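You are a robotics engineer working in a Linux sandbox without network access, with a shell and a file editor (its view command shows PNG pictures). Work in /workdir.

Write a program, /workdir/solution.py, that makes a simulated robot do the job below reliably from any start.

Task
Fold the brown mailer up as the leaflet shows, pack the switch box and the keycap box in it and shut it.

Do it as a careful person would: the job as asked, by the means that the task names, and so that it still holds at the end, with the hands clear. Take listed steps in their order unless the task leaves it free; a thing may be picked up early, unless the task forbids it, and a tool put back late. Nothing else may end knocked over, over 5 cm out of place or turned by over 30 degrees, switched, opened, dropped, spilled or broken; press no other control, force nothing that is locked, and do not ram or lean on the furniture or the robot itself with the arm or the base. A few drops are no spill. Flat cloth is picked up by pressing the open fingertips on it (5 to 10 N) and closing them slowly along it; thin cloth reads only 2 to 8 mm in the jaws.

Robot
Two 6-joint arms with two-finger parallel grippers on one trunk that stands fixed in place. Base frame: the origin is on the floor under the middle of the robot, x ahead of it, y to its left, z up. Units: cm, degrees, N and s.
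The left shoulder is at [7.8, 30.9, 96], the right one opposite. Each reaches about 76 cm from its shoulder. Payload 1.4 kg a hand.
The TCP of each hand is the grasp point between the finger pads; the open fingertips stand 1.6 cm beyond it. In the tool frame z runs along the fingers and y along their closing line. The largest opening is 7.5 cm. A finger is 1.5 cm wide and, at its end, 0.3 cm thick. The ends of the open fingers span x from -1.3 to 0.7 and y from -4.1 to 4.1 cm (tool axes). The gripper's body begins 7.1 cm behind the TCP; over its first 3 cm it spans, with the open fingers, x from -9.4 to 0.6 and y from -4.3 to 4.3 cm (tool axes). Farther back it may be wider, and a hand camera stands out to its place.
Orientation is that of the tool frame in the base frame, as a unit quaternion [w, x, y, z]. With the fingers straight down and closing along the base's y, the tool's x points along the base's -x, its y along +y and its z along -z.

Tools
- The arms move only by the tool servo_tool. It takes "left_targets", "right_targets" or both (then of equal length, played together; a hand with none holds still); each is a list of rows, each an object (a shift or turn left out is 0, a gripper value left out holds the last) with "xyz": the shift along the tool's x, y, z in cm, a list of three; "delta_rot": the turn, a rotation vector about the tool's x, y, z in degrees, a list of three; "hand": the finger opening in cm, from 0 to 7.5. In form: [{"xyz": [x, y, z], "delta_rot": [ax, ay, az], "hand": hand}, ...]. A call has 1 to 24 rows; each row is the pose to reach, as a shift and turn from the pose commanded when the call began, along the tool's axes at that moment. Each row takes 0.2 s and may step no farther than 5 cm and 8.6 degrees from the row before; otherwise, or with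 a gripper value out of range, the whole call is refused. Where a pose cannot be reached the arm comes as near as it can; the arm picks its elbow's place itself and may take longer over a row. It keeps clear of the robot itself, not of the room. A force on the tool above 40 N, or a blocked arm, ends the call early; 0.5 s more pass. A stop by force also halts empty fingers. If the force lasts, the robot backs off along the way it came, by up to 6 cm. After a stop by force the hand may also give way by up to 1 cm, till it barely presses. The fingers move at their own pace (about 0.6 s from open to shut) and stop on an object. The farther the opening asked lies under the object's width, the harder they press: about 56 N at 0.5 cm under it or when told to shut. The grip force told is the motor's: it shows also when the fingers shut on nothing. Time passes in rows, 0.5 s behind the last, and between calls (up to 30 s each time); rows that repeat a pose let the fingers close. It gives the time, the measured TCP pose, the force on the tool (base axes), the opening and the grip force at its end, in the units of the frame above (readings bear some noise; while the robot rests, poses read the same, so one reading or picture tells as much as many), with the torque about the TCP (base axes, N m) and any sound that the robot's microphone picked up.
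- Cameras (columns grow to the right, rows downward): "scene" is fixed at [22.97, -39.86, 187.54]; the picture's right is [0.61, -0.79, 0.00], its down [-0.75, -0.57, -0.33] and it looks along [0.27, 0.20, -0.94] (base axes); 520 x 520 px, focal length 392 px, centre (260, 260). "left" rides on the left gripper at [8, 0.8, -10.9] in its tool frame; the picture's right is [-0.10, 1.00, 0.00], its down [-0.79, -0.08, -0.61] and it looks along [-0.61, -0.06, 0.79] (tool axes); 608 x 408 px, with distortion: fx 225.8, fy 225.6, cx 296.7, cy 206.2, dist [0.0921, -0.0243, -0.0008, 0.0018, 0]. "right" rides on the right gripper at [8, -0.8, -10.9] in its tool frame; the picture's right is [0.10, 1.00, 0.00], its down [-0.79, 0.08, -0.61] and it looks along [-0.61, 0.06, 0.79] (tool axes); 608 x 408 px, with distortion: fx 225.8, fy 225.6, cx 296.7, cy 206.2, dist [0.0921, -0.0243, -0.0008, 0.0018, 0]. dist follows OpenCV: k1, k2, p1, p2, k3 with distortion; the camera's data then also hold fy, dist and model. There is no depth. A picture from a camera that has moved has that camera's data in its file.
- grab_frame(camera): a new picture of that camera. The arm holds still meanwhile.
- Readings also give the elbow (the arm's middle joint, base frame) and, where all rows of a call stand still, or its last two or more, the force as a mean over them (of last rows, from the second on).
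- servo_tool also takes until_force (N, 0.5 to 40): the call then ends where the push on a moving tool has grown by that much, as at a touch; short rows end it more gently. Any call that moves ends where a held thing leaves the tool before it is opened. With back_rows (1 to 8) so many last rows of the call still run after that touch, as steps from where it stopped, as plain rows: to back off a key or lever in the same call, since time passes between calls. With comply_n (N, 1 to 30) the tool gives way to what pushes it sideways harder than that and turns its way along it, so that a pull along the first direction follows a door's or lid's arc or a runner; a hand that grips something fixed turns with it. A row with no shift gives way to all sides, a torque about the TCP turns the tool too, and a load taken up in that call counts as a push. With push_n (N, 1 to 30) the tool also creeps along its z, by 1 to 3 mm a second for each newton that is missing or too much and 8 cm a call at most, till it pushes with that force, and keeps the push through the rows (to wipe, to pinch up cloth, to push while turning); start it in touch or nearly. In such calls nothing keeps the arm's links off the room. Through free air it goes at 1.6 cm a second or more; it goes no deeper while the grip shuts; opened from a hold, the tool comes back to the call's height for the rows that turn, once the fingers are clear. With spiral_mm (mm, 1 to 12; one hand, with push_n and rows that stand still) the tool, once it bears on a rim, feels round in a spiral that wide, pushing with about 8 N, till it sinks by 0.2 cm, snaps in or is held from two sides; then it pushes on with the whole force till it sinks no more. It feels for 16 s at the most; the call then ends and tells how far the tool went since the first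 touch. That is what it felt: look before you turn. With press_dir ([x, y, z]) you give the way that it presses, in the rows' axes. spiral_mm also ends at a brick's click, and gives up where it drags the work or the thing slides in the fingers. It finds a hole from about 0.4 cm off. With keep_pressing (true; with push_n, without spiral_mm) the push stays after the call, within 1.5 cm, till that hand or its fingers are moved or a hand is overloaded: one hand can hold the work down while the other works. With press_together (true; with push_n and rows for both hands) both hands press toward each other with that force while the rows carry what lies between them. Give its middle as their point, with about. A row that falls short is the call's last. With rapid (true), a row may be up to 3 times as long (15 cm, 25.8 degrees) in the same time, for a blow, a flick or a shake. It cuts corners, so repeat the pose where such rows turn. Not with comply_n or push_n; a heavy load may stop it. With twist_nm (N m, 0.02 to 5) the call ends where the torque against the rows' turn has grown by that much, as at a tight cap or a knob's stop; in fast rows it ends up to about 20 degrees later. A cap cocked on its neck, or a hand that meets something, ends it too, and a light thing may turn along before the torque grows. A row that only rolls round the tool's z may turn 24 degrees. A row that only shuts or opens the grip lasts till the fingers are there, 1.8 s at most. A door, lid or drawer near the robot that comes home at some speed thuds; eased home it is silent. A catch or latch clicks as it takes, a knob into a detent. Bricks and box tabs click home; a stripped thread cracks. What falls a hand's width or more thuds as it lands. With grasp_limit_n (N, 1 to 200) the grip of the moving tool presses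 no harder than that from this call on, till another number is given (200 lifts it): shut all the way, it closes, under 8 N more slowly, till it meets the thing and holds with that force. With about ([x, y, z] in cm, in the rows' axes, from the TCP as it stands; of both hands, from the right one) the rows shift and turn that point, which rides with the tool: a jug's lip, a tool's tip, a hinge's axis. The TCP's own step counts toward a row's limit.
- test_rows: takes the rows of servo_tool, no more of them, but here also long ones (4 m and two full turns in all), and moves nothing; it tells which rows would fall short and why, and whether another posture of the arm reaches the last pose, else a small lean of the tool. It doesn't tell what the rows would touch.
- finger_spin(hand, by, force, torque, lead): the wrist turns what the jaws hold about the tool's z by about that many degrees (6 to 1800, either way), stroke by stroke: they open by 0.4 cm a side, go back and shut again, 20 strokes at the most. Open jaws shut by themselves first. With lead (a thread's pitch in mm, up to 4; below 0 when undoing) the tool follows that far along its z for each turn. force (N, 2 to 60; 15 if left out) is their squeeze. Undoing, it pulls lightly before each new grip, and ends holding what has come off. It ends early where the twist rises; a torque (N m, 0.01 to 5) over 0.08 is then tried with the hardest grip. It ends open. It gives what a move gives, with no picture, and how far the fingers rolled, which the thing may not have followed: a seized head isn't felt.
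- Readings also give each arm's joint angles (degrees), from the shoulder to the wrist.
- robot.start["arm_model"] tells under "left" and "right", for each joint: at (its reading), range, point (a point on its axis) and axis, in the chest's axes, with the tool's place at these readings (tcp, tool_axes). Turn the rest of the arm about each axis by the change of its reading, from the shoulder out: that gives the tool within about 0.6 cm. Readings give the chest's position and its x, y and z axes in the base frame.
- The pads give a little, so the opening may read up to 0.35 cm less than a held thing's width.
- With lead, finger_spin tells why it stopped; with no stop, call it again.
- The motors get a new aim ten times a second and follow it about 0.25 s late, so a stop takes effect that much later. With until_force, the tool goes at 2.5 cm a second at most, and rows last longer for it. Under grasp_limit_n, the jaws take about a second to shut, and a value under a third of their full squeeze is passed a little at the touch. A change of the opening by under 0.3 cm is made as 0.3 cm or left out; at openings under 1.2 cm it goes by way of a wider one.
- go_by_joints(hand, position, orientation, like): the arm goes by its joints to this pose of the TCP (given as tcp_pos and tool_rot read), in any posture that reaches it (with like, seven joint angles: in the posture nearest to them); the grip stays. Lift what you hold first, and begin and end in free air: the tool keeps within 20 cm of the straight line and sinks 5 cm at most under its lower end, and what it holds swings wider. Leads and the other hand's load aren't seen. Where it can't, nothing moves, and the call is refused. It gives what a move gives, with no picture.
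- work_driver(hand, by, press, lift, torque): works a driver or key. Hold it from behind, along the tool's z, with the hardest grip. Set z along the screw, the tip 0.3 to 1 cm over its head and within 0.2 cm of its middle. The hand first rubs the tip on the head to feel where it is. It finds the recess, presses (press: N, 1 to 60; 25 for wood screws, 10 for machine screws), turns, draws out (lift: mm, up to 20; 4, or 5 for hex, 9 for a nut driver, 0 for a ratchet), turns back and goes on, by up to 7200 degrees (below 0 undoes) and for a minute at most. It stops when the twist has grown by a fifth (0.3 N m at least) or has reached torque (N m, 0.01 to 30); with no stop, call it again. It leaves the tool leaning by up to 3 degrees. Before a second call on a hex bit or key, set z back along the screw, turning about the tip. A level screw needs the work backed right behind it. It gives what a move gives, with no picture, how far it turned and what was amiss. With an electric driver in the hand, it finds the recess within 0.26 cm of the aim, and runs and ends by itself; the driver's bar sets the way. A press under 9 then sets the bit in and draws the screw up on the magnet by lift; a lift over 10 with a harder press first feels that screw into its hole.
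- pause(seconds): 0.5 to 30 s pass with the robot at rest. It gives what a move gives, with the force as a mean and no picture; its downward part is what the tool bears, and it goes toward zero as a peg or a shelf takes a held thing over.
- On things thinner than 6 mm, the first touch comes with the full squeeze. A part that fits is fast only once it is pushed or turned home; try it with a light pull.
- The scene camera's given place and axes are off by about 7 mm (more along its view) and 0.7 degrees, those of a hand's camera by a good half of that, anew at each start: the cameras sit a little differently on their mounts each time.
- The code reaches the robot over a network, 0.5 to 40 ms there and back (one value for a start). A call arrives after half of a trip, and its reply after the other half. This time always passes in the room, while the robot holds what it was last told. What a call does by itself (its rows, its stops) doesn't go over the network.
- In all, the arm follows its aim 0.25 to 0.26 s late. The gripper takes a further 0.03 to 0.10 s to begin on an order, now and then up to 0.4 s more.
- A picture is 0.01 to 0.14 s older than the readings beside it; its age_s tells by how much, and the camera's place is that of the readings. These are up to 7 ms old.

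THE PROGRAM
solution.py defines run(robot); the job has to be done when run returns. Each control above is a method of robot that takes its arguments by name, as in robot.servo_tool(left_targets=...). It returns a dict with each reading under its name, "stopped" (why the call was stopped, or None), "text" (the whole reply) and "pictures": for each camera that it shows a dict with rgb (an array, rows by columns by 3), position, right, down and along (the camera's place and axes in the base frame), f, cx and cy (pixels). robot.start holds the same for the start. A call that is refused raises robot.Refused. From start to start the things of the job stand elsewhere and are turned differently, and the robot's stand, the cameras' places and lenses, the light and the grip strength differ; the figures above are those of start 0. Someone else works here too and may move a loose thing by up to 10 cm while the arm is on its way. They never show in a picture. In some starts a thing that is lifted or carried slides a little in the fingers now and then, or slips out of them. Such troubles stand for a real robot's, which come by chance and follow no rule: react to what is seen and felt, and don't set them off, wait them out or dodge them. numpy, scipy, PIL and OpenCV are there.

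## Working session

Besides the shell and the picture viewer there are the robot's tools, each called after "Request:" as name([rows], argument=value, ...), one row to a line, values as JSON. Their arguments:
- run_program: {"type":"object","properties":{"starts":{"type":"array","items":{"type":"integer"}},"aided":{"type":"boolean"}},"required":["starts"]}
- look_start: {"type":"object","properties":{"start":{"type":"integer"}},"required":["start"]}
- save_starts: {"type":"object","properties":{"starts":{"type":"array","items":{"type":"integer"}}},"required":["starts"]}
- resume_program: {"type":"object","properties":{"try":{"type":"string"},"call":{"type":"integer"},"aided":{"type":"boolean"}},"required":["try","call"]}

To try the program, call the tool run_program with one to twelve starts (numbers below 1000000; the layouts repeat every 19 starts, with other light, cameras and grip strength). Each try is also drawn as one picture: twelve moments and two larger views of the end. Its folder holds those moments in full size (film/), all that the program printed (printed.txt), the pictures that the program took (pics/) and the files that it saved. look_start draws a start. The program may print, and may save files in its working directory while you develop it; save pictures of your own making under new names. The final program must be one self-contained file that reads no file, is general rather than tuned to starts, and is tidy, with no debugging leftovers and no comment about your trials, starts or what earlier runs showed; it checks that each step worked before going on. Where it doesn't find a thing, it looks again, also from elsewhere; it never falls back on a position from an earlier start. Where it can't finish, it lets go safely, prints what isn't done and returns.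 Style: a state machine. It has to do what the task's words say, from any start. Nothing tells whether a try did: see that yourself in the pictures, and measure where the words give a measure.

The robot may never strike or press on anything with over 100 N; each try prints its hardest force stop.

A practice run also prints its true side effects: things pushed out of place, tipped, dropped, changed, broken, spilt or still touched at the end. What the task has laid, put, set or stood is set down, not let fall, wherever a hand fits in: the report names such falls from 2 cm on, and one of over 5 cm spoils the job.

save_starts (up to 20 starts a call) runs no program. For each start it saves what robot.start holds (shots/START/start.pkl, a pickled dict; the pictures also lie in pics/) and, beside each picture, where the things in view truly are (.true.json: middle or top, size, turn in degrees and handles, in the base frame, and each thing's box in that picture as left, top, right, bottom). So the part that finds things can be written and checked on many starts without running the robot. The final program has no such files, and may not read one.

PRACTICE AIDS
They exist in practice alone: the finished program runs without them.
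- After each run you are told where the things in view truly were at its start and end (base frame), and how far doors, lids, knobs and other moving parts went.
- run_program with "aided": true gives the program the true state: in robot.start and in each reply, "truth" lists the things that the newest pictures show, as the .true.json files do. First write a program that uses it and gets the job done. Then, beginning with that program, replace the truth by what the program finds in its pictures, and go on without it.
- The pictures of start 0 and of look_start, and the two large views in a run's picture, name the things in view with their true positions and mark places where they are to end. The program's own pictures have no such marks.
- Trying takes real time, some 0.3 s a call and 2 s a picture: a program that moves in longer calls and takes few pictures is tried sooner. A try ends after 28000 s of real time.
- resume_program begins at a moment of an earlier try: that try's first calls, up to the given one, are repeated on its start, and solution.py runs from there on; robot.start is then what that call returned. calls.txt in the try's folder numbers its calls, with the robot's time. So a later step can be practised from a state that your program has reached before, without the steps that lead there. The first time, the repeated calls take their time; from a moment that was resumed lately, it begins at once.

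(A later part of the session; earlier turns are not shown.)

```bash
cd /workdir && cat src/a_motion.py src/d_hand.py
```

```text
import numpy as np
import cv2

HANDS = ("left", "right")
UP = np.array([0.0, 0.0, 1.0])
TIP = 1.4            # from the TCP to the fingertips, cm


# ---------------------------------------------------------------- geometry

def vec(*a):
    return np.array(a, float)


def unit(v):
    v = np.asarray(v, float)
    return v / np.linalg.norm(v)


def exp_rot(v):
    return cv2.Rodrigues(np.asarray(v, float))[0]


def log_rot(R):
    w = 0.5 * vec(R[2, 1] - R[1, 2], R[0, 2] - R[2, 0], R[1, 0] - R[0, 1])
    s, c = np.linalg.norm(w), 0.5 * (np.trace(R) - 1)
    if s < 1e-5:
        return w if c > 0 else cv2.Rodrigues(R)[0].ravel()
    return w * np.arctan2(s, c) / s


def rot(axis, deg):
    return exp_rot(unit(axis) * np.radians(deg))


def square(R):
    u, _, vt = np.linalg.svd(R)
    return u @ vt


def quat_matrix(q):
    w, x, y, z = unit(q)
    return np.array([[1 - 2 * (y * y + z * z), 2 * (x * y - w * z), 2 * (x * z + w * y)],
                     [2 * (x * y + w * z), 1 - 2 * (x * x + z * z), 2 * (y * z - w * x)],
                     [2 * (x * z - w * y), 2 * (y * z + w * x), 1 - 2 * (x * x + y * y)]])


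def heading(deg):
    return vec(np.cos(np.radians(deg)), np.sin(np.radians(deg)), 0)


def wrap(deg):
    return (deg + 180) % 360 - 180


def lean(toward, deg, yaw):
    """Tool axes: upright with the camera looking along yaw, then the fingers swung by deg toward a heading."""
    upright = np.column_stack([-heading(yaw), heading(yaw + 90), -UP])
    return rot(heading(toward - 90), deg) @ upright


class Aim:
    """A fingertip pose, with the jaw opening and the force that the tip is to exert."""

    def __init__(self, p, R, grip=None, force=(0, 0, 0)):
        self.p, self.R, self.grip, self.force = np.array(p, float), R, grip, np.array(force, float)

    def toward(self, other, s):
        R = self.R @ exp_rot(s * log_rot(self.R.T @ other.R))
        return Aim(self.p + s * (other.p - self.p), R, other.grip, self.force + s * (other.force - self.force))

    def shifted(self, d, grip=None, force=(0, 0, 0)):
        return Aim(self.p + d, self.R, grip, force)


# ---------------------------------------------------------------- arms

class Blocked(Exception):
    """A move ended early."""


class Slipped(Blocked):
    """A move ended because the jaws lost what they held."""


class Bumped(Blocked):
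    """A move ended at the force limit."""


class Arm:
    """One arm: kinematics, calibration, and aims that make up for the joints' friction and softness."""

    PLAY = np.radians([0.26, 0.12, 0.55, 0.45, 0.42, 0.38])     # lag of a moving joint behind its aim
    SAG = np.radians([0, 0.27, -0.1, 0, 0, 0])
    STIFFNESS = vec(80, 80, 80, 10, 10, 10) * 100               # N cm / rad
    JOINTS = [0, 1, 3, 4, 5, 6]

    def __init__(self, name, start):
        model, k = start["arm_model"][name], self.JOINTS
        chest = np.array(start["chest position"], float)
        self.name = name
        self.home = np.radians(model["at"])[k]
        self.limits = np.radians(model["range"])[k]
        self.points = np.array(model["point"])[k] + chest
        self.axes = np.array([unit(a) for a in np.array(model["axis"])[k]])
        self.R0 = square(np.array(model["tool_axes"]).T)
        self.p0 = np.array(model["tcp"]) + chest + TIP * self.R0[:, 2]
        self.offset = np.zeros(6)        # true joint angles less the read ones
        self.read(start)
        self.resync()

    def fk(self, q):
        """Fingertip place, tool axes and Jacobian."""
        R, t, points, axes = np.eye(3), np.zeros(3), np.empty((6, 3)), np.empty((6, 3))
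        for i in range(6):
            points[i], axes[i] = R @ self.points[i] + t, R @ self.axes[i]
            r = exp_rot(self.axes[i] * (q[i] - self.home[i]))
            t, R = t + R @ (self.points[i] - r @ self.points[i]), R @ r
        p = R @ self.p0 + t
        return p, R @ self.R0, np.vstack([np.cross(axes, p - points).T, axes.T])

    def ik(self, p, R, q, margin=0.0):
        """Joint angles nearest to a pose, and what is left of the error; the tip's place goes before its axes."""
        weight = vec(1, 1, 1, 6, 6, 6)
        low, high = self.limits[:, 0] + margin, self.limits[:, 1] - margin
        low[2] += 3 * margin
        for _ in range(40):
            here, axes, J = self.fk(q)
            e, J = weight * np.r_[p - here, log_rot(R @ axes.T)], weight[:, None] * J
            step = np.linalg.solve(J.T @ J + 0.3 * np.eye(6), J.T @ e)
            free = ~((q <= low) & (step < 0) | (q >= high) & (step > 0))
            if not free.all():
                J = J * free
                step = np.linalg.solve(J.T @ J + 0.3 * np.eye(6), J.T @ e)
            q = np.clip(q + step * min(1.0, 0.4 / (np.abs(step).max() + 1e-12)), low, high)
            if np.abs(step).max() < 1e-4:
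                break
        return q, np.linalg.norm(e)

    def read(self, reply):
        n = self.name
        R = quat_matrix(reply[n + "_tool_rot"])
        self.reading = (np.array(reply[n + "_tcp_pos"], float), R)
        self.q = self.ik(self.reading[0] + TIP * R[:, 2], R, np.radians(reply[n + "_joint angles"])[self.JOINTS], -0.05)[0]
        self.gap = reply[n + "_finger_gap"]
        self.force = np.array(reply[n + "_ft_force"], float)

    def pose(self):
        """Where the fingertips truly are."""
        return Aim(*self.fk(self.q + self.offset)[:2])

    def resync(self):
        self.sent, self.slack = self.reading, False          # slack: a stop of the other arm has voided this one's aim
        self.goal, self.q_goal = self.pose(), self.q.copy()
        self.lead, self.nudge, self.effort = np.zeros(6), np.zeros(6), np.zeros(6)

    def command(self, aim):
        """The TCP pose to send so that the fingertips get to aim."""
        q = self.ik(aim.p, aim.R, self.q_goal + self.offset, np.radians(5))[0] - self.offset
        step = q - self.q_goal
        self.lead = np.clip(self.lead + 6 * step / np.radians(0.5), -1, 1)
        self.nudge *= np.exp(-np.abs(step) / np.radians(2))
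        self.goal, self.q_goal, self.slack = aim, q, False
        _, R, J = self.fk(q)
        shoulder = vec(0, 1, 0, 0, 0, 0) * np.radians(abs(J[2, 1] - np.cross(J[3:, 1], 13 * R[:, 2])[2]))
        q = q + self.lead * (self.PLAY + 0.019 * shoulder) + self.SAG - 0.01 * shoulder
        q = q + self.nudge + self.effort + J[:3].T @ aim.force / self.STIFFNESS
        p, R, _ = self.fk(np.clip(q, self.limits[:, 0] + 0.03, self.limits[:, 1] - 0.03))
        return p - TIP * R[:, 2], R

    def miss(self):
        return self.fk(self.q_goal + self.offset)[0] - self.pose().p

    def correct(self):
        """Lean each joint's aim toward what is left of its error."""
        J = self.fk(self.q_goal)[2] * vec(1, 1, 1, 12, 12, 12)[:, None]
        e = np.linalg.solve(J.T @ J + 60 * np.eye(6), J.T @ J @ (self.q_goal - self.q))
        off = np.abs(e) > np.radians(0.1)
        gain = np.interp(self.lead * np.sign(e), [-0.7, 0.5, 0.7], [-0.5, 0, 0.8])      # a joint that turns back overshoots
        self.nudge = np.clip(self.nudge + gain * e * off, -0.05, 0.05)
        self.lead = np.where(off, np.sign(e), self.lead)

    def strain(self, most):
        """Push harder toward the aim, by no more than so many newtons."""
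        levers = np.maximum(np.linalg.norm(self.fk(self.q_goal)[2][:3], axis=0), 6)
        effort = self.effort + 0.9 * (self.q_goal - self.q)
        self.effort = np.clip(effort, -most * levers / self.STIFFNESS, most * levers / self.STIFFNESS)


class Rig:
    """Both arms, moved along paths of fingertip aims."""

    def __init__(self, robot):
        self.robot, self.reply, self.heard = robot, robot.start, ""
        self.arms = {h: Arm(h, robot.start) for h in HANDS}

    def take(self, reply):
        self.reply = reply
        self.heard += " ".join(line for line in reply["text"].split("\n") if "click" in line or "thud" in line)
        for arm in self.arms.values():
            arm.read(reply)

    def move(self, paths, speed=18.0, **options):
        """Play the hands' paths together, point by point; speed in cm/s."""
        paths = {**{h: arm.goal for h, arm in self.arms.items() if arm.slack}, **paths}
        paths = {h: p if isinstance(p, list) else [p] for h, p in paths.items()}
        rows = {h: [] for h in paths}
        for k in range(max(map(len, paths.values()))):
            legs = {h: (self.arms[h].goal, p[min(k, len(p) - 1)]) for h, p in paths.items()}
            count = max(max(np.linalg.norm(b.p - a.p) / (0.2 * speed), np.linalg.norm(log_rot(a.R.T @ b.R)) / 0.11,
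                            np.linalg.norm(b.force - a.force) / 2.0, 1) for a, b in legs.values())
            count = int(np.ceil(count - 1e-6))
            for i in range(1, count + 1):
                for h, (a, b) in legs.items():
                    rows[h].append((*self.arms[h].command(a.toward(b, i / count)), b.grip))
        self.send(rows, options)

    def send(self, rows, options):
        rows = self.subdivide(rows)
        for first in range(0, len(next(iter(rows.values()))), 24):
            targets = {}
            for h, line in rows.items():
                p0, R0 = self.arms[h].sent
                targets[h + "_targets"] = [
                    {"xyz": (R0.T @ (p - p0)).tolist(), "delta_rot": np.degrees(log_rot(R0.T @ R)).tolist(),
                     **({} if grip is None else {"hand": float(grip)})} for p, R, grip in line[first:first + 24]]
                self.arms[h].sent = line[first:first + 24][-1][:2]
            self.take(self.robot.servo_tool(**targets, **options))
            if self.reply["stopped"] or "out of reach" in self.reply["text"]:
                for h, arm in self.arms.items():
                    if h in rows and (h + " hand" in self.reply["text"] or not arm.goal.force.any()):
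                        arm.resync()
                    elif self.reply["stopped"]:
                        arm.sent, arm.slack = arm.reading, True
                why = self.reply["stopped"] or next(line for line in self.reply["text"].split("\n") if "out of reach" in line)
                raise (Slipped if "left the tool" in why else Bumped if "force" in why else Blocked)(why)

    def subdivide(self, rows):
        """Split the rows that step farther than the servo allows."""
        last = {h: Aim(*self.arms[h].sent) for h in rows}
        out = {h: [] for h in rows}
        for step in zip(*rows.values()):
            aims = {h: Aim(*row) for h, row in zip(rows, step)}
            count = int(1 + max(max(np.linalg.norm(a.p - last[h].p) / 4.7, np.linalg.norm(log_rot(last[h].R.T @ a.R)) / 0.14)
                                for h, a in aims.items()))
            for h, a in aims.items():
                out[h] += [(b.p, b.R, b.grip) for b in (last[h].toward(a, (i + 1) / count) for i in range(count))]
            last = aims
        return out

    def settle(self, hands, within=0.2, tries=3):
        """Bring the hands onto their aims by what the readings tell."""
        for _ in range(tries):
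            off = [self.arms[h] for h in hands if np.linalg.norm(self.arms[h].miss()) > within]
            if not off:
                break
            for arm in off:
                arm.correct()
            self.move({arm.name: arm.goal for arm in off})

    def anchor(self, hand):
        """In free air, give the servo an absolute aim; rows count from it."""
        try:
            reply = self.robot.go_by_joints(hand=hand, position=self.reply[hand + "_tcp_pos"],
                                            orientation=self.reply[hand + "_tool_rot"], like=self.reply[hand + "_joint angles"])
        except self.robot.Refused:
            return
        self.arms[hand].resync()
        self.take(reply)


# ---------------------------------------------------------------- hands at work on the mailer

U, V = vec(1, 0, 0), vec(0, 1, 0)


class Setback(Exception):
    """A step didn't work; the hands are to let go and take stock."""


def polar(deg):
    return np.cos(np.radians(deg)), np.sin(np.radians(deg))


def slant(inward, forward):
    """Tool axes with the jaws closing across v, the fingers swung toward the mailer's middle and toward its lid."""
    return rot(U, -inward) @ lean(0, forward, 0)


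def crosswise(inward):
    """Tool axes with the jaws closing along u and the fingers swung toward the mailer's middle."""
    return lean(-90, inward, -90)


def by_finger(p, R, gap, finger, force=(0, 0, 0)):
    """The aim that puts the pad of one finger (+1 or -1 along the tool's y) at p."""
    return Aim(np.asarray(p) - finger * gap / 2 * R[:, 1], R, gap, force)


def backed(aim, distance):
    return Aim(aim.p - distance * aim.R[:, 2], aim.R, aim.grip)


def gripping(aim, grip, rows=4):
    """Rows that stand still while the jaws move."""
    return [Aim(aim.p, aim.R, grip, aim.force)] * rows


class Hand:
    """One hand, with aims in the mailer's frame as seen from its own side: for the right hand v is mirrored."""

    def __init__(self, name, rig, mailer):
        self.name, self.rig, self.arm, self.mailer = name, rig, rig.arms[name], mailer
        self.sign = 1 if name == "left" else -1
        self.mirror = np.diag([1.0, self.sign, 1.0])
        self.latched = False             # whether the side wall on this hand's side is locked
        self.seated = False              # whether that wall's top has been pressed since it was last squeezed
        self.holding = False             # whether the hand has stayed on the mailer
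        self.box = None                  # the box that it has gripped

    def mirrored(self, aim):
        m = self.mirror
        return Aim(m @ aim.p, m @ aim.R @ m, aim.grip, m @ aim.force)

    def world(self, aim):
        (R, t), aim = self.mailer.place(), self.mirrored(aim)
        return Aim(R @ aim.p + t, R @ aim.R, aim.grip, R @ aim.force)

    def local(self, aim):
        R, t = self.mailer.place()
        return self.mirrored(Aim(R.T @ (aim.p - t), R.T @ aim.R, aim.grip, R.T @ aim.force))

    def here(self):
        return self.local(self.arm.goal)

    def travel(self, *aims, speed=18.0, settle=False):
        """Move through aims given in the base frame."""
        self.rig.move({self.name: list(aims)}, speed)
        if settle:
            self.rig.settle([self.name])

    def go(self, *aims, **options):
        self.travel(*map(self.world, aims), **options)

    def knead(self, *aims, **options):
        """Like go, for moves in which the card may give way in the jaws, or a fingertip may catch on what lies under it."""
        for again in (True, True, False):
            try:
                return self.go(*aims, **options)
            except Slipped:
                aims = aims[-1:] * 3
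            except Bumped:
                if not again or np.linalg.norm(self.here().p - aims[-1].p) > 3:
                    raise
                aims = [aims[-1].shifted(0.25 * UP, aims[-1].grip)]

    def push(self, *aims, speed=4.0, tries=1):
        """Move against resistance, and push harder where the hand falls short."""
        self.knead(*aims, speed=speed)
        for _ in range(tries):
            if np.linalg.norm(self.arm.miss()) > 0.25:
                self.arm.strain(6)
                self.knead(aims[-1])

    def relax(self):
        self.arm.effort = np.zeros(6)

    def crease(self, name):
        return name if name in PANELS else name + ("+" if self.sign > 0 else "-")

    def angle(self, name):
        return self.mailer.fold[self.crease(name)]

    def side_closed(self):
        return sum(map(self.angle, SIDE)) > 252

    def expect(self, doubt, **fold):
        """Note the angles that creases should have now, give or take doubt."""
        for name, angle in fold.items():
            self.mailer.fold[self.crease(name)], self.mailer.doubt[self.crease(name)] = angle, doubt
            if not doubt:
                del self.mailer.doubt[self.crease(name)]

    def on(self, panel, u, v, w=0.0, **fold):
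        """Where a point of the flat blank gets to, with some creases at other angles than now."""
        R, t = self.mailer.frames(**{self.crease(name): angle for name, angle in fold.items()})[self.crease(panel)]
        return self.mirror @ (R @ self.mirror @ vec(u, v, w) + t)

    def natural(self, p):
        """The tool axes that come easiest to the arm at a point on the table."""
        x, y = p[0] - 8, p[1] - 31 * self.sign
        toward = np.degrees(np.arctan2(y, x))
        return lean(toward, np.interp(np.hypot(x, y), [36, 44, 66], [0, 8, 54]), toward)

    def reaches(self, aim):
        """Whether the arm gets to an aim in the base frame with room to spare in its joints."""
        return self.arm.ik(aim.p, aim.R, self.arm.q, np.radians(10))[1] < 0.3
```

```bash
cd /workdir && sed -n 1,330p src/e_job.py
```

```text
# ---------------------------------------------------------------- the job

PARK = Aim((33, 35, 96), lean(0, 10, 0), 7.5)
BESIDE = Aim((0, 24, 13), slant(44, 5), 0)       # from where a hand sees its side wall
WATCH = Aim((-7, 17, 16), lean(-72, 46, -72), 7.5)        # from where it sees the lid and the flap edge on
EAR_IN = 62          # an ear that is folded in this far gives way to the side wall
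TURN = 43            # the mailer's heading while a hand reaches round its walls
ANYWHERE = range(34, 69, 7), range(-28, 29, 7), range(-180, 180, 24)      # guesses at the mailer's x, y and heading


def footprint(polygons, mask=None):
    """The cells of the table map that the polygons cover."""
    mask = np.zeros(CELLS.shape[:2], np.uint8) if mask is None else mask
    for polygon in polygons:
        cv2.fillPoly(mask, [np.int32(8 * (polygon[:, :2] - CELLS[0, 0, :2])[:, ::-1])], 1, shift=3)
    return mask


class Job:
    """The state machine: each state does one step, and what is seen after it decides on the next."""

    TRIES = {"survey": 5, "calibrate": 4, "clear_table": 8, "place": 10, "fold_side": 6, "seat_side": 7, "pack": 8,
             "inspect": 12, "recover": 5}
    WORKED = {"lift_front": ("front", "front_ear"), "fold_front": ("front",), "fold_back": ("back", "back_ear"),
              "fold_ears": ("front_ear", "back_ear"), "fold_side": ("front_ear", "back_ear"),
              "bend_flap": ("flap",), "set_flap": ("flap",), "bend_wing": ("wing",), "squash_wing": ("wing",), "shut": ("lid", "flap")}

    def __init__(self, robot):
        self.robot, self.rig = robot, Rig(robot)
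        self.sight, self.mailer = Sight(self.rig), Mailer(45, 0, 0)
        self.left, self.right = self.hands = [Hand(name, self.rig, self.mailer) for name in HANDS]
        self.boxes = [Box("switch box", 9.0, 4.6, "yellow"), Box("keycap box", 8.5, 4.0, "purple")]
        self.views, self.free, self.spot = [], None, None
        self.cleared, self.flap_set, self.tries = False, False, {}
        self.state = ("survey",)

    def other(self, hand):
        return self.right if hand is self.left else self.left

    # ------------------------------------------------------------ looking

    def look(self, *hands, slack=(1.0, 1.0, 3.0)):
        """Update the mailer from these hands' pictures; gives how far it lay from where it was thought to be."""
        mailer, views = self.mailer, [self.sight.view(hand.name) for hand in hands]
        before, fold = mailer.pose.copy(), dict(mailer.fold)
        best = self.sight.track(mailer, views, slack), mailer.pose, mailer.fold, self.sight.doubt
        nearby = [centre + np.arange(-reach, reach + 1, reach / 2) for centre, reach in zip(before, (10, 10, 36))]
        for grid in (nearby, ANYWHERE)[:len(hands)]:
            if best[0] < 0.75:
                mailer.fold = fold
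                for mailer.pose in self.sight.search(mailer, views, *grid)[:3]:
                    mailer.fold = dict(fold)
                    found = self.sight.track(mailer, views, (3, 3, 8)), mailer.pose, mailer.fold, self.sight.doubt
                    best = max(best, found, key=lambda b: b[0])
        shift = np.abs(wrap(best[1] - before) / (1, 1, 4)).max()
        if best[0] < (0.55 if shift < 3 else 0.7):
            mailer.pose, mailer.fold = before, fold
            raise Setback("the mailer isn't to be seen")
        _, mailer.pose, mailer.fold, doubt = best
        mailer.pose[2] = wrap(mailer.pose[2])
        mailer.doubt = {c: min(old, 5) if doubt[c] < 4 else old for c, old in mailer.doubt.items()}
        self.views = views
        return shift

    def approach(self, hand, *path):
        """Take a free hand along a path, and look from its end till the mailer is where it is thought to be."""
        for _ in range(3):
            hand.go(*path)
            self.rig.anchor(hand.name)
            path = path[-1:]
            if self.look(hand) < 1.5:
                return
        raise Setback("the mailer doesn't stay where it was seen")

    def park(self, *hands):
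        self.rig.move({hand.name: hand.mirrored(PARK) for hand in hands})

    def let_go(self, hand):
        """Open the jaws a little and draw the hand back along its fingers."""
        here, hand.holding = hand.here(), False
        here = here.shifted(0, 0 if hand.arm.gap < 0.08 else min(hand.arm.gap + 2.3, 7.5))
        hand.relax()
        hand.knead(here, here, here, backed(here, 1), backed(here, 10), speed=12)

    def leave(self, hand):
        if hand.holding:
            self.let_go(hand)

    def overlook(self, tries):
        """Take both hands to where their cameras see the whole work place, a little elsewhere at each try."""
        spot = Aim((33 + 3 * (tries % 2 == 0), (17, 28, 13)[(tries - 1) % 3], 103), lean(0, 18 + 3 * ((tries - 1) % 4), 0), 7.5)
        self.rig.move({hand.name: hand.mirrored(spot) for hand in self.hands})

    def survey(self):
        """Find the flat blank."""
        self.overlook(self.tries[self.state])
        self.views = [self.sight.view(name) for name in HANDS]
        for pose in self.sight.search(self.mailer, self.views, *ANYWHERE)[:3]:
            self.mailer.pose = pose
            for view in self.views:
                view.R, view.t, _ = view.eye.pose(view.q)
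            if self.sight.fit(self.mailer, self.views, (5, 5, 10), {}, WIDE, sway=8) > 0.75:
                return ("calibrate",)
        return ("survey",)

    def calibrate(self):
        """Learn where the hands and their cameras truly are, from pictures of the blank in several postures."""
        for hand in self.hands:
            self.park(self.other(hand))
            middle = vec(np.clip(self.mailer.pose[0] + 2, 44, 49), np.clip(hand.sign * self.mailer.pose[1], 0, 12), TABLE)
            for R in (slant(-14, 22), slant(4, 44), slant(42, 8), lean(-90, 36, -85), lean(-20, 14, -40), lean(0, 25, 28)):
                camera = middle - 33 * R @ vec(-0.34, 0, 0.94)
                camera[0] = max(camera[0], 23)
                hand.travel(hand.mirrored(Aim(camera + R @ vec(-8, 0, 12.3), R, 7.5)))
                self.views.append(self.sight.view(hand.name))
                if self.sight.fit(self.mailer, self.views[-1:], (0.01, 0.01, 0.01), {}, WIDE, sway=12) < 0.6:
                    self.views.pop()
                    break
        self.park(*self.hands)
        found = self.sight.fit(self.mailer, self.views, (2, 2, 4), {}, (4, 3, 3, 2), learn=True)
        sway = max(np.linalg.norm(view.eye.pose(view.q)[1] - view.t) for view in self.views)
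        for hand in self.hands:
            hand.arm.resync()
        if len(self.views) < 14 or found < 0.7 or sway > 0.8:
            return ("survey",)
        self.choose_spot()
        return ("clear_table",)

    def choose_spot(self):
        """Map the free table, and choose where the mailer is folded."""
        for box in self.boxes:
            box.pose = self.sight.find_box(box, self.views)
        taken = footprint(self.mailer.polygons() + [box.corners(box.pose)[:4] for box in self.boxes if box.pose is not None])
        free = np.uint8(self.sight.bare_table(self.views)) | cv2.dilate(taken, np.ones((7, 7), np.uint8))
        self.free = cv2.morphologyEx(free, cv2.MORPH_CLOSE, np.ones((5, 5), np.uint8))
        ys = CELLS[0, :, 1]
        blocked = ys[self.free[38:60].mean(0) < 0.6]
        right, left = max(blocked[blocked < -15], default=-60), min(blocked[blocked > 15], default=60)
        self.free[:, (ys <= right) | (ys >= left)] = 0
        self.spot = vec(46, min(max(0, right + 29), max(left - 32, (left + right) / 2)))
        self.views = []

    # ------------------------------------------------------------ the boxes

    def find_box(self, box, hand):
        """Look for a box from above, first where it was last seen."""
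        last = [] if box.pose is None else [(box.pose[0] - 6, hand.sign * box.pose[1], 92), (box.pose[0] - 9, hand.sign * box.pose[1], 101)]
        for x, y, z in last + [(36, 26, 101), (36, 8, 101), (46, 20, 101), (38, 40, 101), (40, -4, 101)]:
            p = vec(min(x, 48), hand.sign * y, z)
            hand.travel(Aim(p, hand.natural(p + (z - TABLE) / 3 * U), 7.5))
            pose = self.sight.find_box(box, [self.sight.view(hand.name)])
            if pose is not None:
                box.pose = pose
                return True
        return False

    @staticmethod
    def box_grip(box, pose, lift=0.0, grip=None, lean_by=None):
        """The aim, in the base frame, of a hand that holds the box at pose."""
        return Aim((*pose[:2], box.base + 0.85 + lift), lean(pose[2], lean_by or box.lean, pose[2]), grip)

    def handy(self, hand, pose):
        """The pose with its heading turned, if need be, to the end that suits the hand's wrist."""
        toward = np.degrees(np.arctan2(pose[1] - 30 * hand.sign, pose[0] - 6))
        return vec(*pose[:2], toward + (pose[2] - toward + 90) % 180 - 90)

    def pick(self, box, hand):
        """Grip a box across its width and lift it clear of the table."""
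        if not self.find_box(box, hand):
            raise Setback(f"the {box.name} isn't to be seen")
        for _ in range(3):
            box.pose = self.handy(hand, box.pose)
            box.lean = 22 if hand.reaches(self.box_grip(box, box.pose, 3, lean_by=22)) else 36
            hand.travel(self.box_grip(box, box.pose, 10, 7.5), self.box_grip(box, box.pose, 6, 7.5))
            self.rig.anchor(hand.name)
            before, pose = box.pose, self.sight.find_box(box, [self.sight.view(hand.name)])
            if pose is None:
                raise Setback(f"the {box.name} is gone from under the hand")
            box.pose = vec(*pose[:2], before[2] + (pose[2] - before[2] + 90) % 180 - 90)
            if np.abs((box.pose - before) / (1, 1, 10)).max() < 1.5:
                break
        else:
            raise Setback(f"the {box.name} doesn't stay where it was seen")
        hand.travel(self.box_grip(box, box.pose, 2.5, box.width + 2), settle=True)
        low = self.box_grip(box, box.pose)
        hand.travel(low, speed=6, settle=True)
        hand.box = box
        self.rig.move({hand.name: gripping(low, 0, 6)}, grasp_limit_n=20)
        self.check_box(box, hand)
        if abs(self.sight.off_middle(box, self.sight.view(hand.name))) > 1.7:
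            raise Setback(f"the {box.name} isn't held at its middle")
        hand.travel(low.shifted(1.0 * UP), speed=5)
        self.check_box(box, hand)

    def check_box(self, box, hand):
        if not box.fits(hand.arm.gap):
            raise Setback(f"the {box.name} isn't in the jaws")

    def set_down(self, box, hand, low, anyhow=False):
        """Lower the box till the hand is at low, and let go; with anyhow, also where the box comes to rest sooner."""
        try:
            hand.travel(low.shifted(1.5 * UP), speed=6, settle=True)
            self.check_box(box, hand)
            hand.travel(low, speed=2, settle=True)
        except Blocked:
            if not anyhow:
                raise
            low = hand.arm.pose()
        if hand.arm.miss()[2] < -1 and not anyhow:
            raise Setback(f"the {box.name} rests on something")
        self.rig.move({hand.name: gripping(low, box.width + 0.7, 4)}, grasp_limit_n=200)
        hand.box = None
        hand.travel(low.shifted(3 * UP), low.shifted(8 * UP), speed=10)

    def room(self, box):
        """For each cell of the table, how far it is from all that the folding sweeps and from other things."""
        trial, mask = Mailer(0, 0, 0), np.zeros_like(self.free)
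        stops = np.array([self.mailer.pose, self.swung(), (*self.spot, -5), (*self.spot, TURN)])
        for a, b in zip(stops, stops[1:]):
            for trial.pose in np.linspace(a, b, 25):
                footprint(trial.polygons(), mask)
        footprint([np.array([(-4, -26), (4, -26), (4, 26), (-4, 26)]) + self.spot], mask)
        footprint([other.corners(other.pose)[:4] for other in self.boxes if other is not box and other.pose is not None], mask)
        return cv2.distanceTransform(1 - mask, cv2.DIST_L2, 5), cv2.distanceTransform(self.free, cv2.DIST_L2, 5)

    def clear_table(self):
        """Move a box out of the way of the folding, if one is in it."""
        for box, hand in zip(self.boxes, self.hands):
            if box.pose is None and not self.find_box(box, hand):
                raise Setback(f"the {box.name} isn't to be seen")
            swept, free = self.room(box)

            def margin(pose, distances):
                rim = np.linspace(box.corners(pose)[:4], np.roll(box.corners(pose)[:4], 1, 0), 5)[..., :2] - CELLS[0, 0, :2]
                return cv2.remap(distances, np.float32(rim[..., 1]), np.float32(rim[..., 0]), cv2.INTER_LINEAR).min()
            if margin(box.pose, swept) > 0.8:
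                continue
            start = self.handy(hand, box.pose)
            poses = [vec(x, hand.sign * y, start[2] + turn) for x in np.arange(34, 66, 1.5) for y in np.arange(8, 46, 1.5)
                     for turn in range(-90, 91, 30)]
            poses.sort(key=lambda pose: -min(margin(pose, swept), margin(pose, free) - 0.5, 2.5)
                       + 0.02 * np.linalg.norm((pose - start) / (1, 1, 10)))
            goal = next(pose for pose in poses if hand.reaches(self.box_grip(box, pose, 7, lean_by=14)))
            self.pick(box, hand)
            goal[2] = box.pose[2] + (goal[2] - box.pose[2] + 90) % 180 - 90
            if not hand.reaches(self.box_grip(box, goal, 7, lean_by=14)):
                goal[2] -= 180 * np.sign(goal[2] - box.pose[2])
            height = 1.0 if min(margin(pose, free) for pose in np.linspace(box.pose, goal, 12)) > 0.5 else 5.5
            hand.travel(self.box_grip(box, box.pose, height), self.box_grip(box, goal, height), speed=12)
            self.set_down(box, hand, self.box_grip(box, goal, -0.1))
            box.pose = goal
            self.park(hand)
        self.cleared = True

    # ------------------------------------------------------------ placing the blank

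    def nudge(self, corners, goal):
        """Slide the blank to goal with fingertips in the corners between its ears and its side panels.

        corners gives for each hand the signs of its corner's u and v.
        """
        mailer, hands = self.mailer, list(corners)

        def aims(gap, height, down=0.0):
            result, (turned, t) = {}, mailer.place()
            for hand, signs in corners.items():
                signs = vec(*signs, 0)
                p = turned @ (signs * (5.2, 13.3, 0)) + t
                R = hand.natural(p)
                size = np.abs(turned.T @ R[:, :2]) @ (0.6, 0.35)
                result[hand.name] = Aim(p + turned @ (signs * (size + gap)) + (height + size[2]) * UP, R, 0, -down * UP)
            return result
        for _ in range(3):
            self.rig.move(aims(0.8, 10))
            for hand in hands:
                self.rig.anchor(hand.name)
            if self.look(*hands) < 1.5:
                break
        self.rig.move(aims(0.8, 1.2))
        self.rig.settle([hand.name for hand in hands])
        path = [aims(0.8, 0.1, 2)]
        self.rig.move(path[0], 2)
        for mailer.pose in np.linspace(mailer.pose, goal, 9):
            path.append(aims(0.05, 0.1, 2))
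            for name, aim in path[-1].items():
                aim.force += 2 * unit(aim.p - path[-2][name].p + 1e-6 * UP)
        self.rig.move({name: [step[name] for step in path[1:]] for name in path[0]}, 5)
        self.rig.move({name: [aims(0.6, 0.3)[name], aims(1, 10)[name]] for name in path[0]})
        self.look(*hands, slack=(2, 2, 6))

    def swung(self):
        """The pose of a blank that lies crosswise, once a fingertip has swung it round; else its pose as it is."""
        pose = self.mailer.pose
        pose[2] = wrap(pose[2])
        if abs(pose[2]) < 42:
            return pose
        yaw, pivot = np.sign(pose[2]) * max(abs(pose[2]) - 55, 28), vec(5, -10.8 * np.sign(pose[2]), 0)
        return vec(*pose[:2] + ((rot(UP, pose[2]) - rot(UP, yaw)) @ pivot)[:2], yaw)

    def place(self):
        """Bring the blank toward its spot: swing it round with one hand, or slide it between both."""
        pose, goal = self.mailer.pose, self.swung()
        if goal is not pose:
            corner = pose[1] + (rot(UP, pose[2]) @ (-5.2, 13.3 * np.sign(pose[2]), 0))[1]
            hand = self.left if corner + 10 * np.sign(pose[2]) > 0 else self.right
            self.park(self.other(hand))
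            return self.nudge({hand: (-1, np.sign(pose[2]))}, goal)
        goal = vec(*self.spot, -5)
        turn = np.radians(goal[2] - pose[2])
        du, dv, _ = rot(UP, -(goal[2] + pose[2]) / 2) @ (goal - pose) + 4.5 * turn * V

        def least_push(ends):
            twist = (144 * turn - (5.2 * ends[int(dv > 0)] - 4.5) * dv) / 26.6
            return min(ends[0] * (twist - du / 2), -ends[1] * (twist + du / 2))
        ends = max(((1, 1), (1, -1), (-1, 1), (-1, -1)), key=least_push)
        self.nudge({hand: (end, hand.sign) for hand, end in zip(self.hands, ends)}, goal)

    # ------------------------------------------------------------ the front and back walls

    def hold_floor(self, hand, u):
        spot = Aim((u, 4, 0.45), slant(np.interp(hand.sign * self.mailer.pose[2], [-45, 0], [8, 20]), 14 + abs(self.mailer.pose[2]) / 3), 0)
        self.approach(hand, spot.shifted(12 * UP, 0))
        hand.go(spot.shifted(1.5 * UP), settle=True)
        hand.holding = True
        hand.go(spot, spot.shifted(0, force=-12 * UP), speed=2)

    def peel(self, hand, wall, top):
        """Bend an ear up off the table by pressing a fingertip against its end and lifting."""
```

```bash
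cd /workdir && cat dev/mk dev/spy.py dev/xi.py; ls runs | tail -20; ls runs/110_start101 | head -50
```

```text
#!/bin/bash
# mk CHEAT UNTIL [statefile,...] [experiment]
cd /workdir; cat src/[a-z]_*.py dev/spy.py $4 > solution.py
python3 - "$@" > tmp/tail.py <<'P'
import sys,os
a=sys.argv[1:]+['']*3
S=None
if a[2]:
    src=open('solution.py').read(); files=[open(f,'rb').read() for f in a[2].split(',')]; os.chdir('tmp'); G={'__name__':'sol'}; exec(src,G); S=[]
    for b in files:
        J,n,T=G['loads'](b,G['Spy'].__new__(G['Spy']) if 0 else object.__new__(type('Spy',(G['Spy'],),{'__getattr__':lambda s,k:(_ for _ in ()).throw(AttributeError(k))})))
        if J.state[0] not in('survey','calibrate','clear_table'): J.views=[]
        J.rig.reply={k:v for k,v in J.rig.reply.items() if k!='pictures'}
        S.append(G['dumps']((J,n,T)))
print('CHEAT=',int(a[0] or 0)); print('UNTIL=',repr(a[1])); print('STATE=',S)
P
cat tmp/tail.py >> solution.py; python3 -m py_compile solution.py


import pickle,io,traceback,copy,time,sys
LOG=open('log.txt','w')
def log(*a): print(*a,file=LOG,flush=True)
_print=print
def print(*a,**k):
    if not k: _print('  SAY',JOB.robot.n,*a,file=LOG,flush=True)
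    _print(*a,**k)
np.set_printoptions(suppress=True,linewidth=200,precision=1)
TN={'front wall':'front','back wall':'back','lid':'lid','tuck flap':'flap'}
for _s,_t in (('left','+'),('right','-')):
    TN.update({f'{_s} outer wall':'outer'+_t,f'{_s} wall top':'top'+_t,f'{_s} inner wall':'inner'+_t,f'{_s} front ear':'front_ear'+_t,f'{_s} back ear':'back_ear'+_t,f'{_s} lid wing':'wing'+_t})
AB={'front':'F','back':'B','lid':'L','flap':'T'}
for _t in '+-': AB.update({'outer'+_t:'o'+_t,'top'+_t:'t'+_t,'inner'+_t:'i'+_t,'front_ear'+_t:'fe'+_t,'back_ear'+_t:'be'+_t,'wing'+_t:'w'+_t})
def fm(v): return ','.join('%.1f'%x for x in v)
class Spy:
    def __init__(s,r,n=0):
        s.r=r; s.n=n; s.start=r.start; s.Refused=r.Refused; s.T={}; s.note(r.start); s.shown={}; s.pics=[]; s.trace=open('trace.txt','w')
    def note(s,r):
        for t in r.get('truth') or []: s.T[t['name']]=t
        if r.get('truth'): s.fresh={t['name'] for t in r['truth']}
    def folds(s): return {TN[n[13:]]:t['now'] for n,t in s.T.items() if n[13:] in TN and n in s.fresh}
    def pose(s):
        t=s.T['brown mailer']; return vec(*t['centre'][:2],wrap(t['yaw']+90))
    def tsum(s,full=False):
        t=s.T.get('brown mailer')
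        if not t: return ''
        o=f"M{t['centre'][0]},{t['centre'][1]},{wrap(t['yaw']+90):.0f}"+(f" t{t['tilt']}" if t['tilt'] else '')
        for k,v in sorted(s.folds().items()):
            if abs(v-s.shown.get(k,0))>1.6 or full and abs(v)>1.6 and k[:3] not in('top',): o+=f" {AB[k]}={v:.0f}"; s.shown[k]=v
        return o
    def __getattr__(s,k):
        f=getattr(s.r,k)
        def g(**a):
            s.n+=1; r=f(**a); s.note(r)
            if k=='grab_frame': s.pics.append((s.n,a['camera']))
            odd=[l[:150] for l in r['text'].split('\n') if not l.startswith(('left_','right_','time_s','chest','left joints allow','right joints allow','stops so far','taken','grasp limit','The grip')) and l]
            if odd: log('  call',s.n,odd)
            fr=sys._getframe(1); nm=[]
            while fr:
                if isinstance(fr.f_locals.get('self'),Job) and fr.f_code.co_name in Job.__dict__ and fr.f_code.co_name not in('step','run'): nm.append(f'{fr.f_code.co_name}:{fr.f_lineno}')
                fr=fr.f_back
            o=''
            if k=='servo_tool':
                for h in JOB.hands:
                    if h.name+'_targets' in a:
                        arm=copy.copy(h.arm); arm.read(r); p=h.local(arm.pose()).p
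                        o+=f" {h.name[0]}({fm(p)}) e({fm(p-h.here().p)}) g{arm.gap:.2f}"
                        if FORCE:
                            Jm=arm.fk(arm.q)[2][:3]; w=1/(arm.STIFFNESS*arm.PLAY)
                            ff=np.linalg.lstsq(Jm.T*w[:,None],w*arm.STIFFNESS*(arm.q_goal-arm.q+arm.effort),rcond=None)[0]+arm.goal.force
                            o+=f" f({fm(h.local(Aim(p,np.eye(3),0,ff)).force)})"
            print(s.n,nm[0] if nm else '',k[:4] if k!='servo_tool' else '',o,s.tsum(),file=s.trace,flush=True)
            if k=='pause' and PEEK: peek('pause')
            return r
        return g
PEEK=0; FORCE=0
_correct=Arm.correct
def correct(a):
    log('  corr',a.name[0],JOB.robot.n,'e',' '.join('%.2f'%x for x in np.degrees(a.q_goal-a.q)),'lead',fm(a.lead)); _correct(a)
if 0: Arm.correct=correct
def peek(tag,*cams):
    for c in cams or ('scene',): JOB.robot.grab_frame(camera=c)
    log('  peek',JOB.robot.n,tag,JOB.robot.tsum(True))
CLS=dict(Job=Job,Rig=Rig,Arm=Arm,Aim=Aim,Hand=Hand,Sight=Sight,Eye=Eye,View=View,Mailer=Mailer,Box=Box)
def dumps(o):
    b=io.BytesIO(); p=pickle.Pickler(b); p.persistent_id=lambda x: 'robot' if isinstance(x,Spy) else x.__name__ if isinstance(x,type) and x.__name__ in CLS else None
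    p.dump(o); return b.getvalue()
def loads(b,robot=None):
    u=pickle.Unpickler(io.BytesIO(b)); u.persistent_load=lambda k: robot if k=='robot' else CLS[k]; return u.load()
_track=Sight.track
def track(S,m,views,slack):
    spy=JOB.robot; rec=dumps(dict(m=m,slack=slack,eyes=S.eyes,pics=spy.pics[-len(views):],pose=spy.T and spy.pose()+getattr(S,"OFF",0),fold=spy.folds(),state=JOB.state)); t0=time.time()
    q=_track(S,m,views,slack); o=f"  look {spy.n} {''.join(v.eye.arm.name[0] for v in views)} q{q:.2f}"
    if spy.T:
        open(f'look{spy.n:03d}.pk','wb').write(rec)
        d=m.pose-spy.pose()-getattr(S,'OFF',0); d[2]=wrap(d[2]); bad=np.abs(d/(.8,.8,3)).max()>1; o+=f" d{fm(d)}"+'!'*int(bad)
        if bad and CHEAT: m.pose=spy.pose()+getattr(S,'OFF',0)
        for c,v in spy.folds().items():
            e=m.fold[c]-v
            if abs(e)>5: o+=f" {AB[c]}{m.fold[c]:.0f}/{v:.0f}"+'!'*int(abs(e)>9)
            if abs(e)>9 and CHEAT: m.fold[c]=v; m.doubt.setdefault(c,5)
        if CHEAT: q=max(q,.9)
    else: o+=' '+fm(m.pose)+''.join(f' {AB[c]}{m.fold[c]:.0f}' for c in m.doubt if m.doubt[c]>2)
    log(o); return q
Sight.track=track
_find=Sight.find_box
def find(S,box,views):
    p=_find(S,box,views); t=JOB.robot.T.get(box.name)
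    log('  box',JOB.robot.n,box.name[:3],None if p is None else fm(p) if not t else 'd'+fm([*(p[:2]-t['centre'][:2]),(p[2]-t['yaw']+90)%180-90])); return p
Sight.find_box=find
_off=Sight.off_middle
def off(box,view):
    o=_off(box,view); log('  held',JOB.robot.n,box.name[:3],o); return o
Sight.off_middle=staticmethod(off)
_fit=Sight.fit
def fit(S,m,views,*a,**k):
    q=_fit(S,m,views,*a,**k)
    if k.get('learn'):
        if JOB.robot.T: S.OFF=m.pose-JOB.robot.pose(); S.OFF[2]=wrap(S.OFF[2]); log('  off',fm(S.OFF))
        log('  calib',len(views),'q%.2f'%q,'pose',fm(m.pose),'sway',fm(10*np.percentile([np.linalg.norm(v.eye.pose(v.q)[1]-v.t) for v in views],[50,100])),'mm',fm(np.percentile([np.degrees(np.linalg.norm(log_rot(v.eye.pose(v.q)[0]@v.R.T))) for v in views],[50,100])),'deg')
        log('   ',*[fm(np.degrees(e.arm.offset))+' mount '+fm(e.error[:3]*10) for e in S.eyes.values()])
    elif k.get('sway',1)>5 and q<.75: log('  weak',JOB.robot.n,round(q,2))
    return q
Sight.fit=fit
_look=Job.look
def look(J,*h,**k):
    r=_look(J,*h,**k); T=J.robot.folds()
    if J.state[0] in('shut','inspect','guide_flap','press_lid'): log('  lid',J.robot.n,'L%.0f/%.0f T%.0f/%.0f'%(J.mailer.fold['lid'],T.get('lid',0),J.mailer.fold['flap'],T.get('flap',0)))
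    return r
Job.look=look
_step=Job.step
def step(J):
    spy=J.robot; log('==',*J.state,'call',spy.n,'t%.0f'%J.rig.reply['time_s'],spy.tsum(True))
    if J.state[0]!='calibrate': open(f'st{spy.n:03d}.st','wb').write(dumps((J,spy.n,spy.T)))
    if J.state[0]==UNTIL: J.state=None; return
    _step(J)
Job.step=step
def run(robot):
    global JOB
    spy=Spy(robot)
    if STATE:
        JOB,spy.n,T=min((loads(s,spy) for s in STATE),key=lambda s:abs(s[0].rig.reply["time_s"]-robot.start["time_s"])+np.abs(np.array(s[0].rig.reply["right_tcp_pos"])-robot.start["right_tcp_pos"]).sum()); spy.T={**T,**spy.T}; JOB.rig.reply=robot.start; [(h.__dict__.setdefault('box',None),h.arm.__dict__.setdefault('slack',False),h.__dict__.setdefault('seated',False)) for h in JOB.hands]; [(b.__dict__.setdefault('astray',False),b.__dict__.setdefault('lean',22)) for b in JOB.boxes]; JOB.__dict__.setdefault('flap_set',JOB.mailer.fold['flap']>65)
    else: JOB=Job(spy)
    try: globals().get('XP',Job.run)(JOB); log('END',spy.n,spy.tsum(True),*[f"{b.name[:3]} {fm(spy.T[b.name]['centre'])}" for b in JOB.boxes if b.name in spy.T])
    except Exception as e:
        log('FAIL',spy.n,type(e).__name__,str(e)[:150],[f'{f.name}:{f.lineno}' for f in traceback.extract_tb(e.__traceback__)[4:]],spy.tsum(True))
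        for c in ('left','right','scene'): robot.grab_frame(camera=c)

def XP(J):
    J.state=("inspect",); J.tries={}
    J.run()
110_start105
110_start106
110_start107
110_start108
110_start110
110_start112
111_start110
112_start110
113_start110
114_start101
115_start102
116_start107
117_start108
118_start107
119_start107
120_start102
121_start108
122_start107
123_start102
124_start107
calls.txt
film
film.png
log.txt
look068.pk
look073.pk
look078.pk
look085.pk
look088.pk
look094.pk
look102.pk
look110.pk
look113.pk
look128.pk
look131.pk
look138.pk
look146.pk
look159.pk
look163.pk
look172.pk
look180.pk
look188.pk
look193.pk
look204.pk
look212.pk
look220.pk
look227.pk
look247.pk
look269.pk
look278.pk
look282.pk
look288.pk
look292.pk
look316.pk
look328.pk
look333.pk
look343.pk
look368.pk
look379.pk
look384.pk
look394.pk
look403.pk
look412.pk
look423.pk
look426.pk
look436.pk
look452.pk
look457.pk
look462.pk
look473.pk
```

```bash
cd /workdir && grep -n "def " src/c_vision.py src/b_model.py && sed -n '/def track/,/def search/p' src/c_vision.py
```

```text
src/c_vision.py:13:def climb(score, x, steps, halvings):
src/c_vision.py:28:    def __init__(self, eye, picture, arms):
src/c_vision.py:60:    def project(self, points):
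src/c_vision.py:64:    def on_plane(self, pixels, z):
src/c_vision.py:69:    def sample(self, image, points):
src/c_vision.py:74:    def hull(self, points, mask=None):
src/c_vision.py:80:    def robot_mask(self, arms):
src/c_vision.py:89:    def table_tint(self, tint, known):
src/c_vision.py:96:    def coloured(self, colour):
src/c_vision.py:101:    def patches(self, colour):
src/c_vision.py:112:    def overlap(self, polygons):
src/c_vision.py:123:    def __init__(self, arm, picture):
src/c_vision.py:129:    def axes(picture):
src/c_vision.py:132:    def joints(self, picture):
src/c_vision.py:136:    def pose(self, q):
src/c_vision.py:144:def first_hit(R, t, eye, points):
src/c_vision.py:157:    def __init__(self, mailer, view, reach):
src/c_vision.py:181:    def match(self, view, reach, dark_cut):
src/c_vision.py:198:    def score(self):
src/c_vision.py:208:    def __init__(self, rig):
src/c_vision.py:212:    def view(self, hand):
src/c_vision.py:215:    def search(self, mailer, views, xs, ys, yaws):
src/c_vision.py:221:        def score(pose):
src/c_vision.py:233:    def fit(self, mailer, views, slack, loose, reaches, sway=1.0, learn=False):
src/c_vision.py:248:            def add(columns, J, error, weight):
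src/c_vision.py:288:    def track(self, mailer, views, slack):
src/c_vision.py:298:    def scan(self, mailer, views, crease):
src/c_vision.py:309:        def score(trial):
src/c_vision.py:315:    def find_box(self, box, views):
src/c_vision.py:326:                def score(pose):
src/c_vision.py:338:    def off_middle(box, view):
src/c_vision.py:342:        def misfit(shift):
src/c_vision.py:346:    def bare_table(self, views):
src/b_model.py:10:def whole(half):
src/b_model.py:14:def cut_blank():
src/b_model.py:50:def lineage(name):
src/b_model.py:55:def panel_raster():
src/b_model.py:66:def panel_at(uv):
src/b_model.py:71:def rim_samples():
src/b_model.py:94:    def __init__(self, x, y, yaw):
src/b_model.py:99:    def frames(self, **fold):
src/b_model.py:110:    def place(self):
src/b_model.py:113:    def placed(self):
src/b_model.py:119:    def polygons(self):
src/b_model.py:128:    def __init__(self, name, length, width, colour):
src/b_model.py:134:    def fits(self, gap):
src/b_model.py:138:    def corners(self, pose, margin=0.0):
    def track(self, mailer, views, slack):
        """Follow the mailer from what is known of it; gives the share of its outline that was found."""
        for view in views:
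            view.R, view.t, _ = view.eye.pose(view.q)
        self.fit(mailer, views, slack, {c: min(s, 8) for c, s in mailer.doubt.items()}, (16, 12, 8, 6))
        unsure = [c for c in CREASES if mailer.doubt.get(c, 0) > 8]
        for crease in unsure + [c for c in unsure if any(c in lineage(other)[1:] for other in unsure)]:
            self.scan(mailer, views, crease)
        return self.fit(mailer, views, slack, {c: min(s, 8) for c, s in mailer.doubt.items()}, (8, 6, 4, 3, 3))

    def scan(self, mailer, views, crease):
        """Try a crease at the angles that it may have, and keep the one that the pictures bear out."""
        if crease[:-1] == "outer":
            names = [name + crease[-1] for name in SIDE]
            trials = [(angles, 0) for a, b in zip(SIDE_SHAPES, SIDE_SHAPES[1:]) for angles in np.linspace(a, b, 10)]
        elif crease == "lid":
            names, trials = ["lid", "flap"], [(angles, 0) for angles in LID_SHAPES]
        else:
            names, guess, spread = [crease], mailer.fold[crease], mailer.doubt[crease]
            trials = [([guess + d], (d / spread) ** 2) for d in np.arange(-2.5 * spread, 2.5 * spread + 1, 4)]

        def score(trial):
            mailer.fold.update(zip(names, trial[0]))
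            cover = 0.15 * sum(view.overlap(mailer.polygons()) for view in views) if crease == "lid" else 0
            return sum(Edges(mailer, view, 4).score() for view in views) + cover - trial[1]
        mailer.fold.update(zip(names, max(trials, key=score)[0]))

    def find_box(self, box, views):
        """The box's pose from the patch of its colour that fits its shape best and lies on the table or on card, or None."""
        found = [(0.72, None)]
        for view in views:
            shown, ground = np.uint8(view.open), view.table | (view.card > 0.5)
            for pixels in view.patches(box.colour):
                middle = view.on_plane(pixels.mean(0), box.base + box.HEIGHT / 2)
                if not (22 < middle[0] < 78 and abs(middle[1]) < 58):
                    continue
                patch = cv2.fillConvexPoly(np.zeros(view.shape, np.uint8), cv2.convexHull(np.int32(pixels)), 1)

                def score(pose):
                    shape = view.hull(box.corners(pose))
                    union = cv2.countNonZero((shape | patch) & shown) + 0.15 * cv2.countNonZero(shape & ~shown)
                    return cv2.countNonZero(shape & patch & shown) / union
                seed = max((vec(*middle[:2], yaw) for yaw in range(0, 180, 20)), key=score)
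                fit, pose = climb(score, seed, np.diag([1.0, 1.0, 10.0]) @ rot(UP, -seed[2]), 3)
                around = (view.hull(box.corners(pose, 2.5)) & ~view.hull(box.corners(pose, 0.7)) & shown) > 0
                if ground[around].sum() > 0.45 * around.sum():
                    found.append((fit, pose))
        return max(found, key=lambda f: f[0])[1]

    @staticmethod
    def off_middle(box, view):
        """How far along its length a box in the jaws lies from where it was seen before."""
        patch = view.coloured(box.colour)

        def misfit(shift):
            return np.count_nonzero(patch ^ view.open & (view.hull(box.corners(box.pose + shift * heading(box.pose[2]))) > 0))
        return min(np.arange(-5, 5.1, 0.25), key=misfit)

    def bare_table(self, views):
        """A map of the cells where the pictures show the table top."""
        votes = sum(view.sample(view.open * (view.table - 0.6 * ~view.table), CELLS) for view in views)
        return votes > 0.3
```

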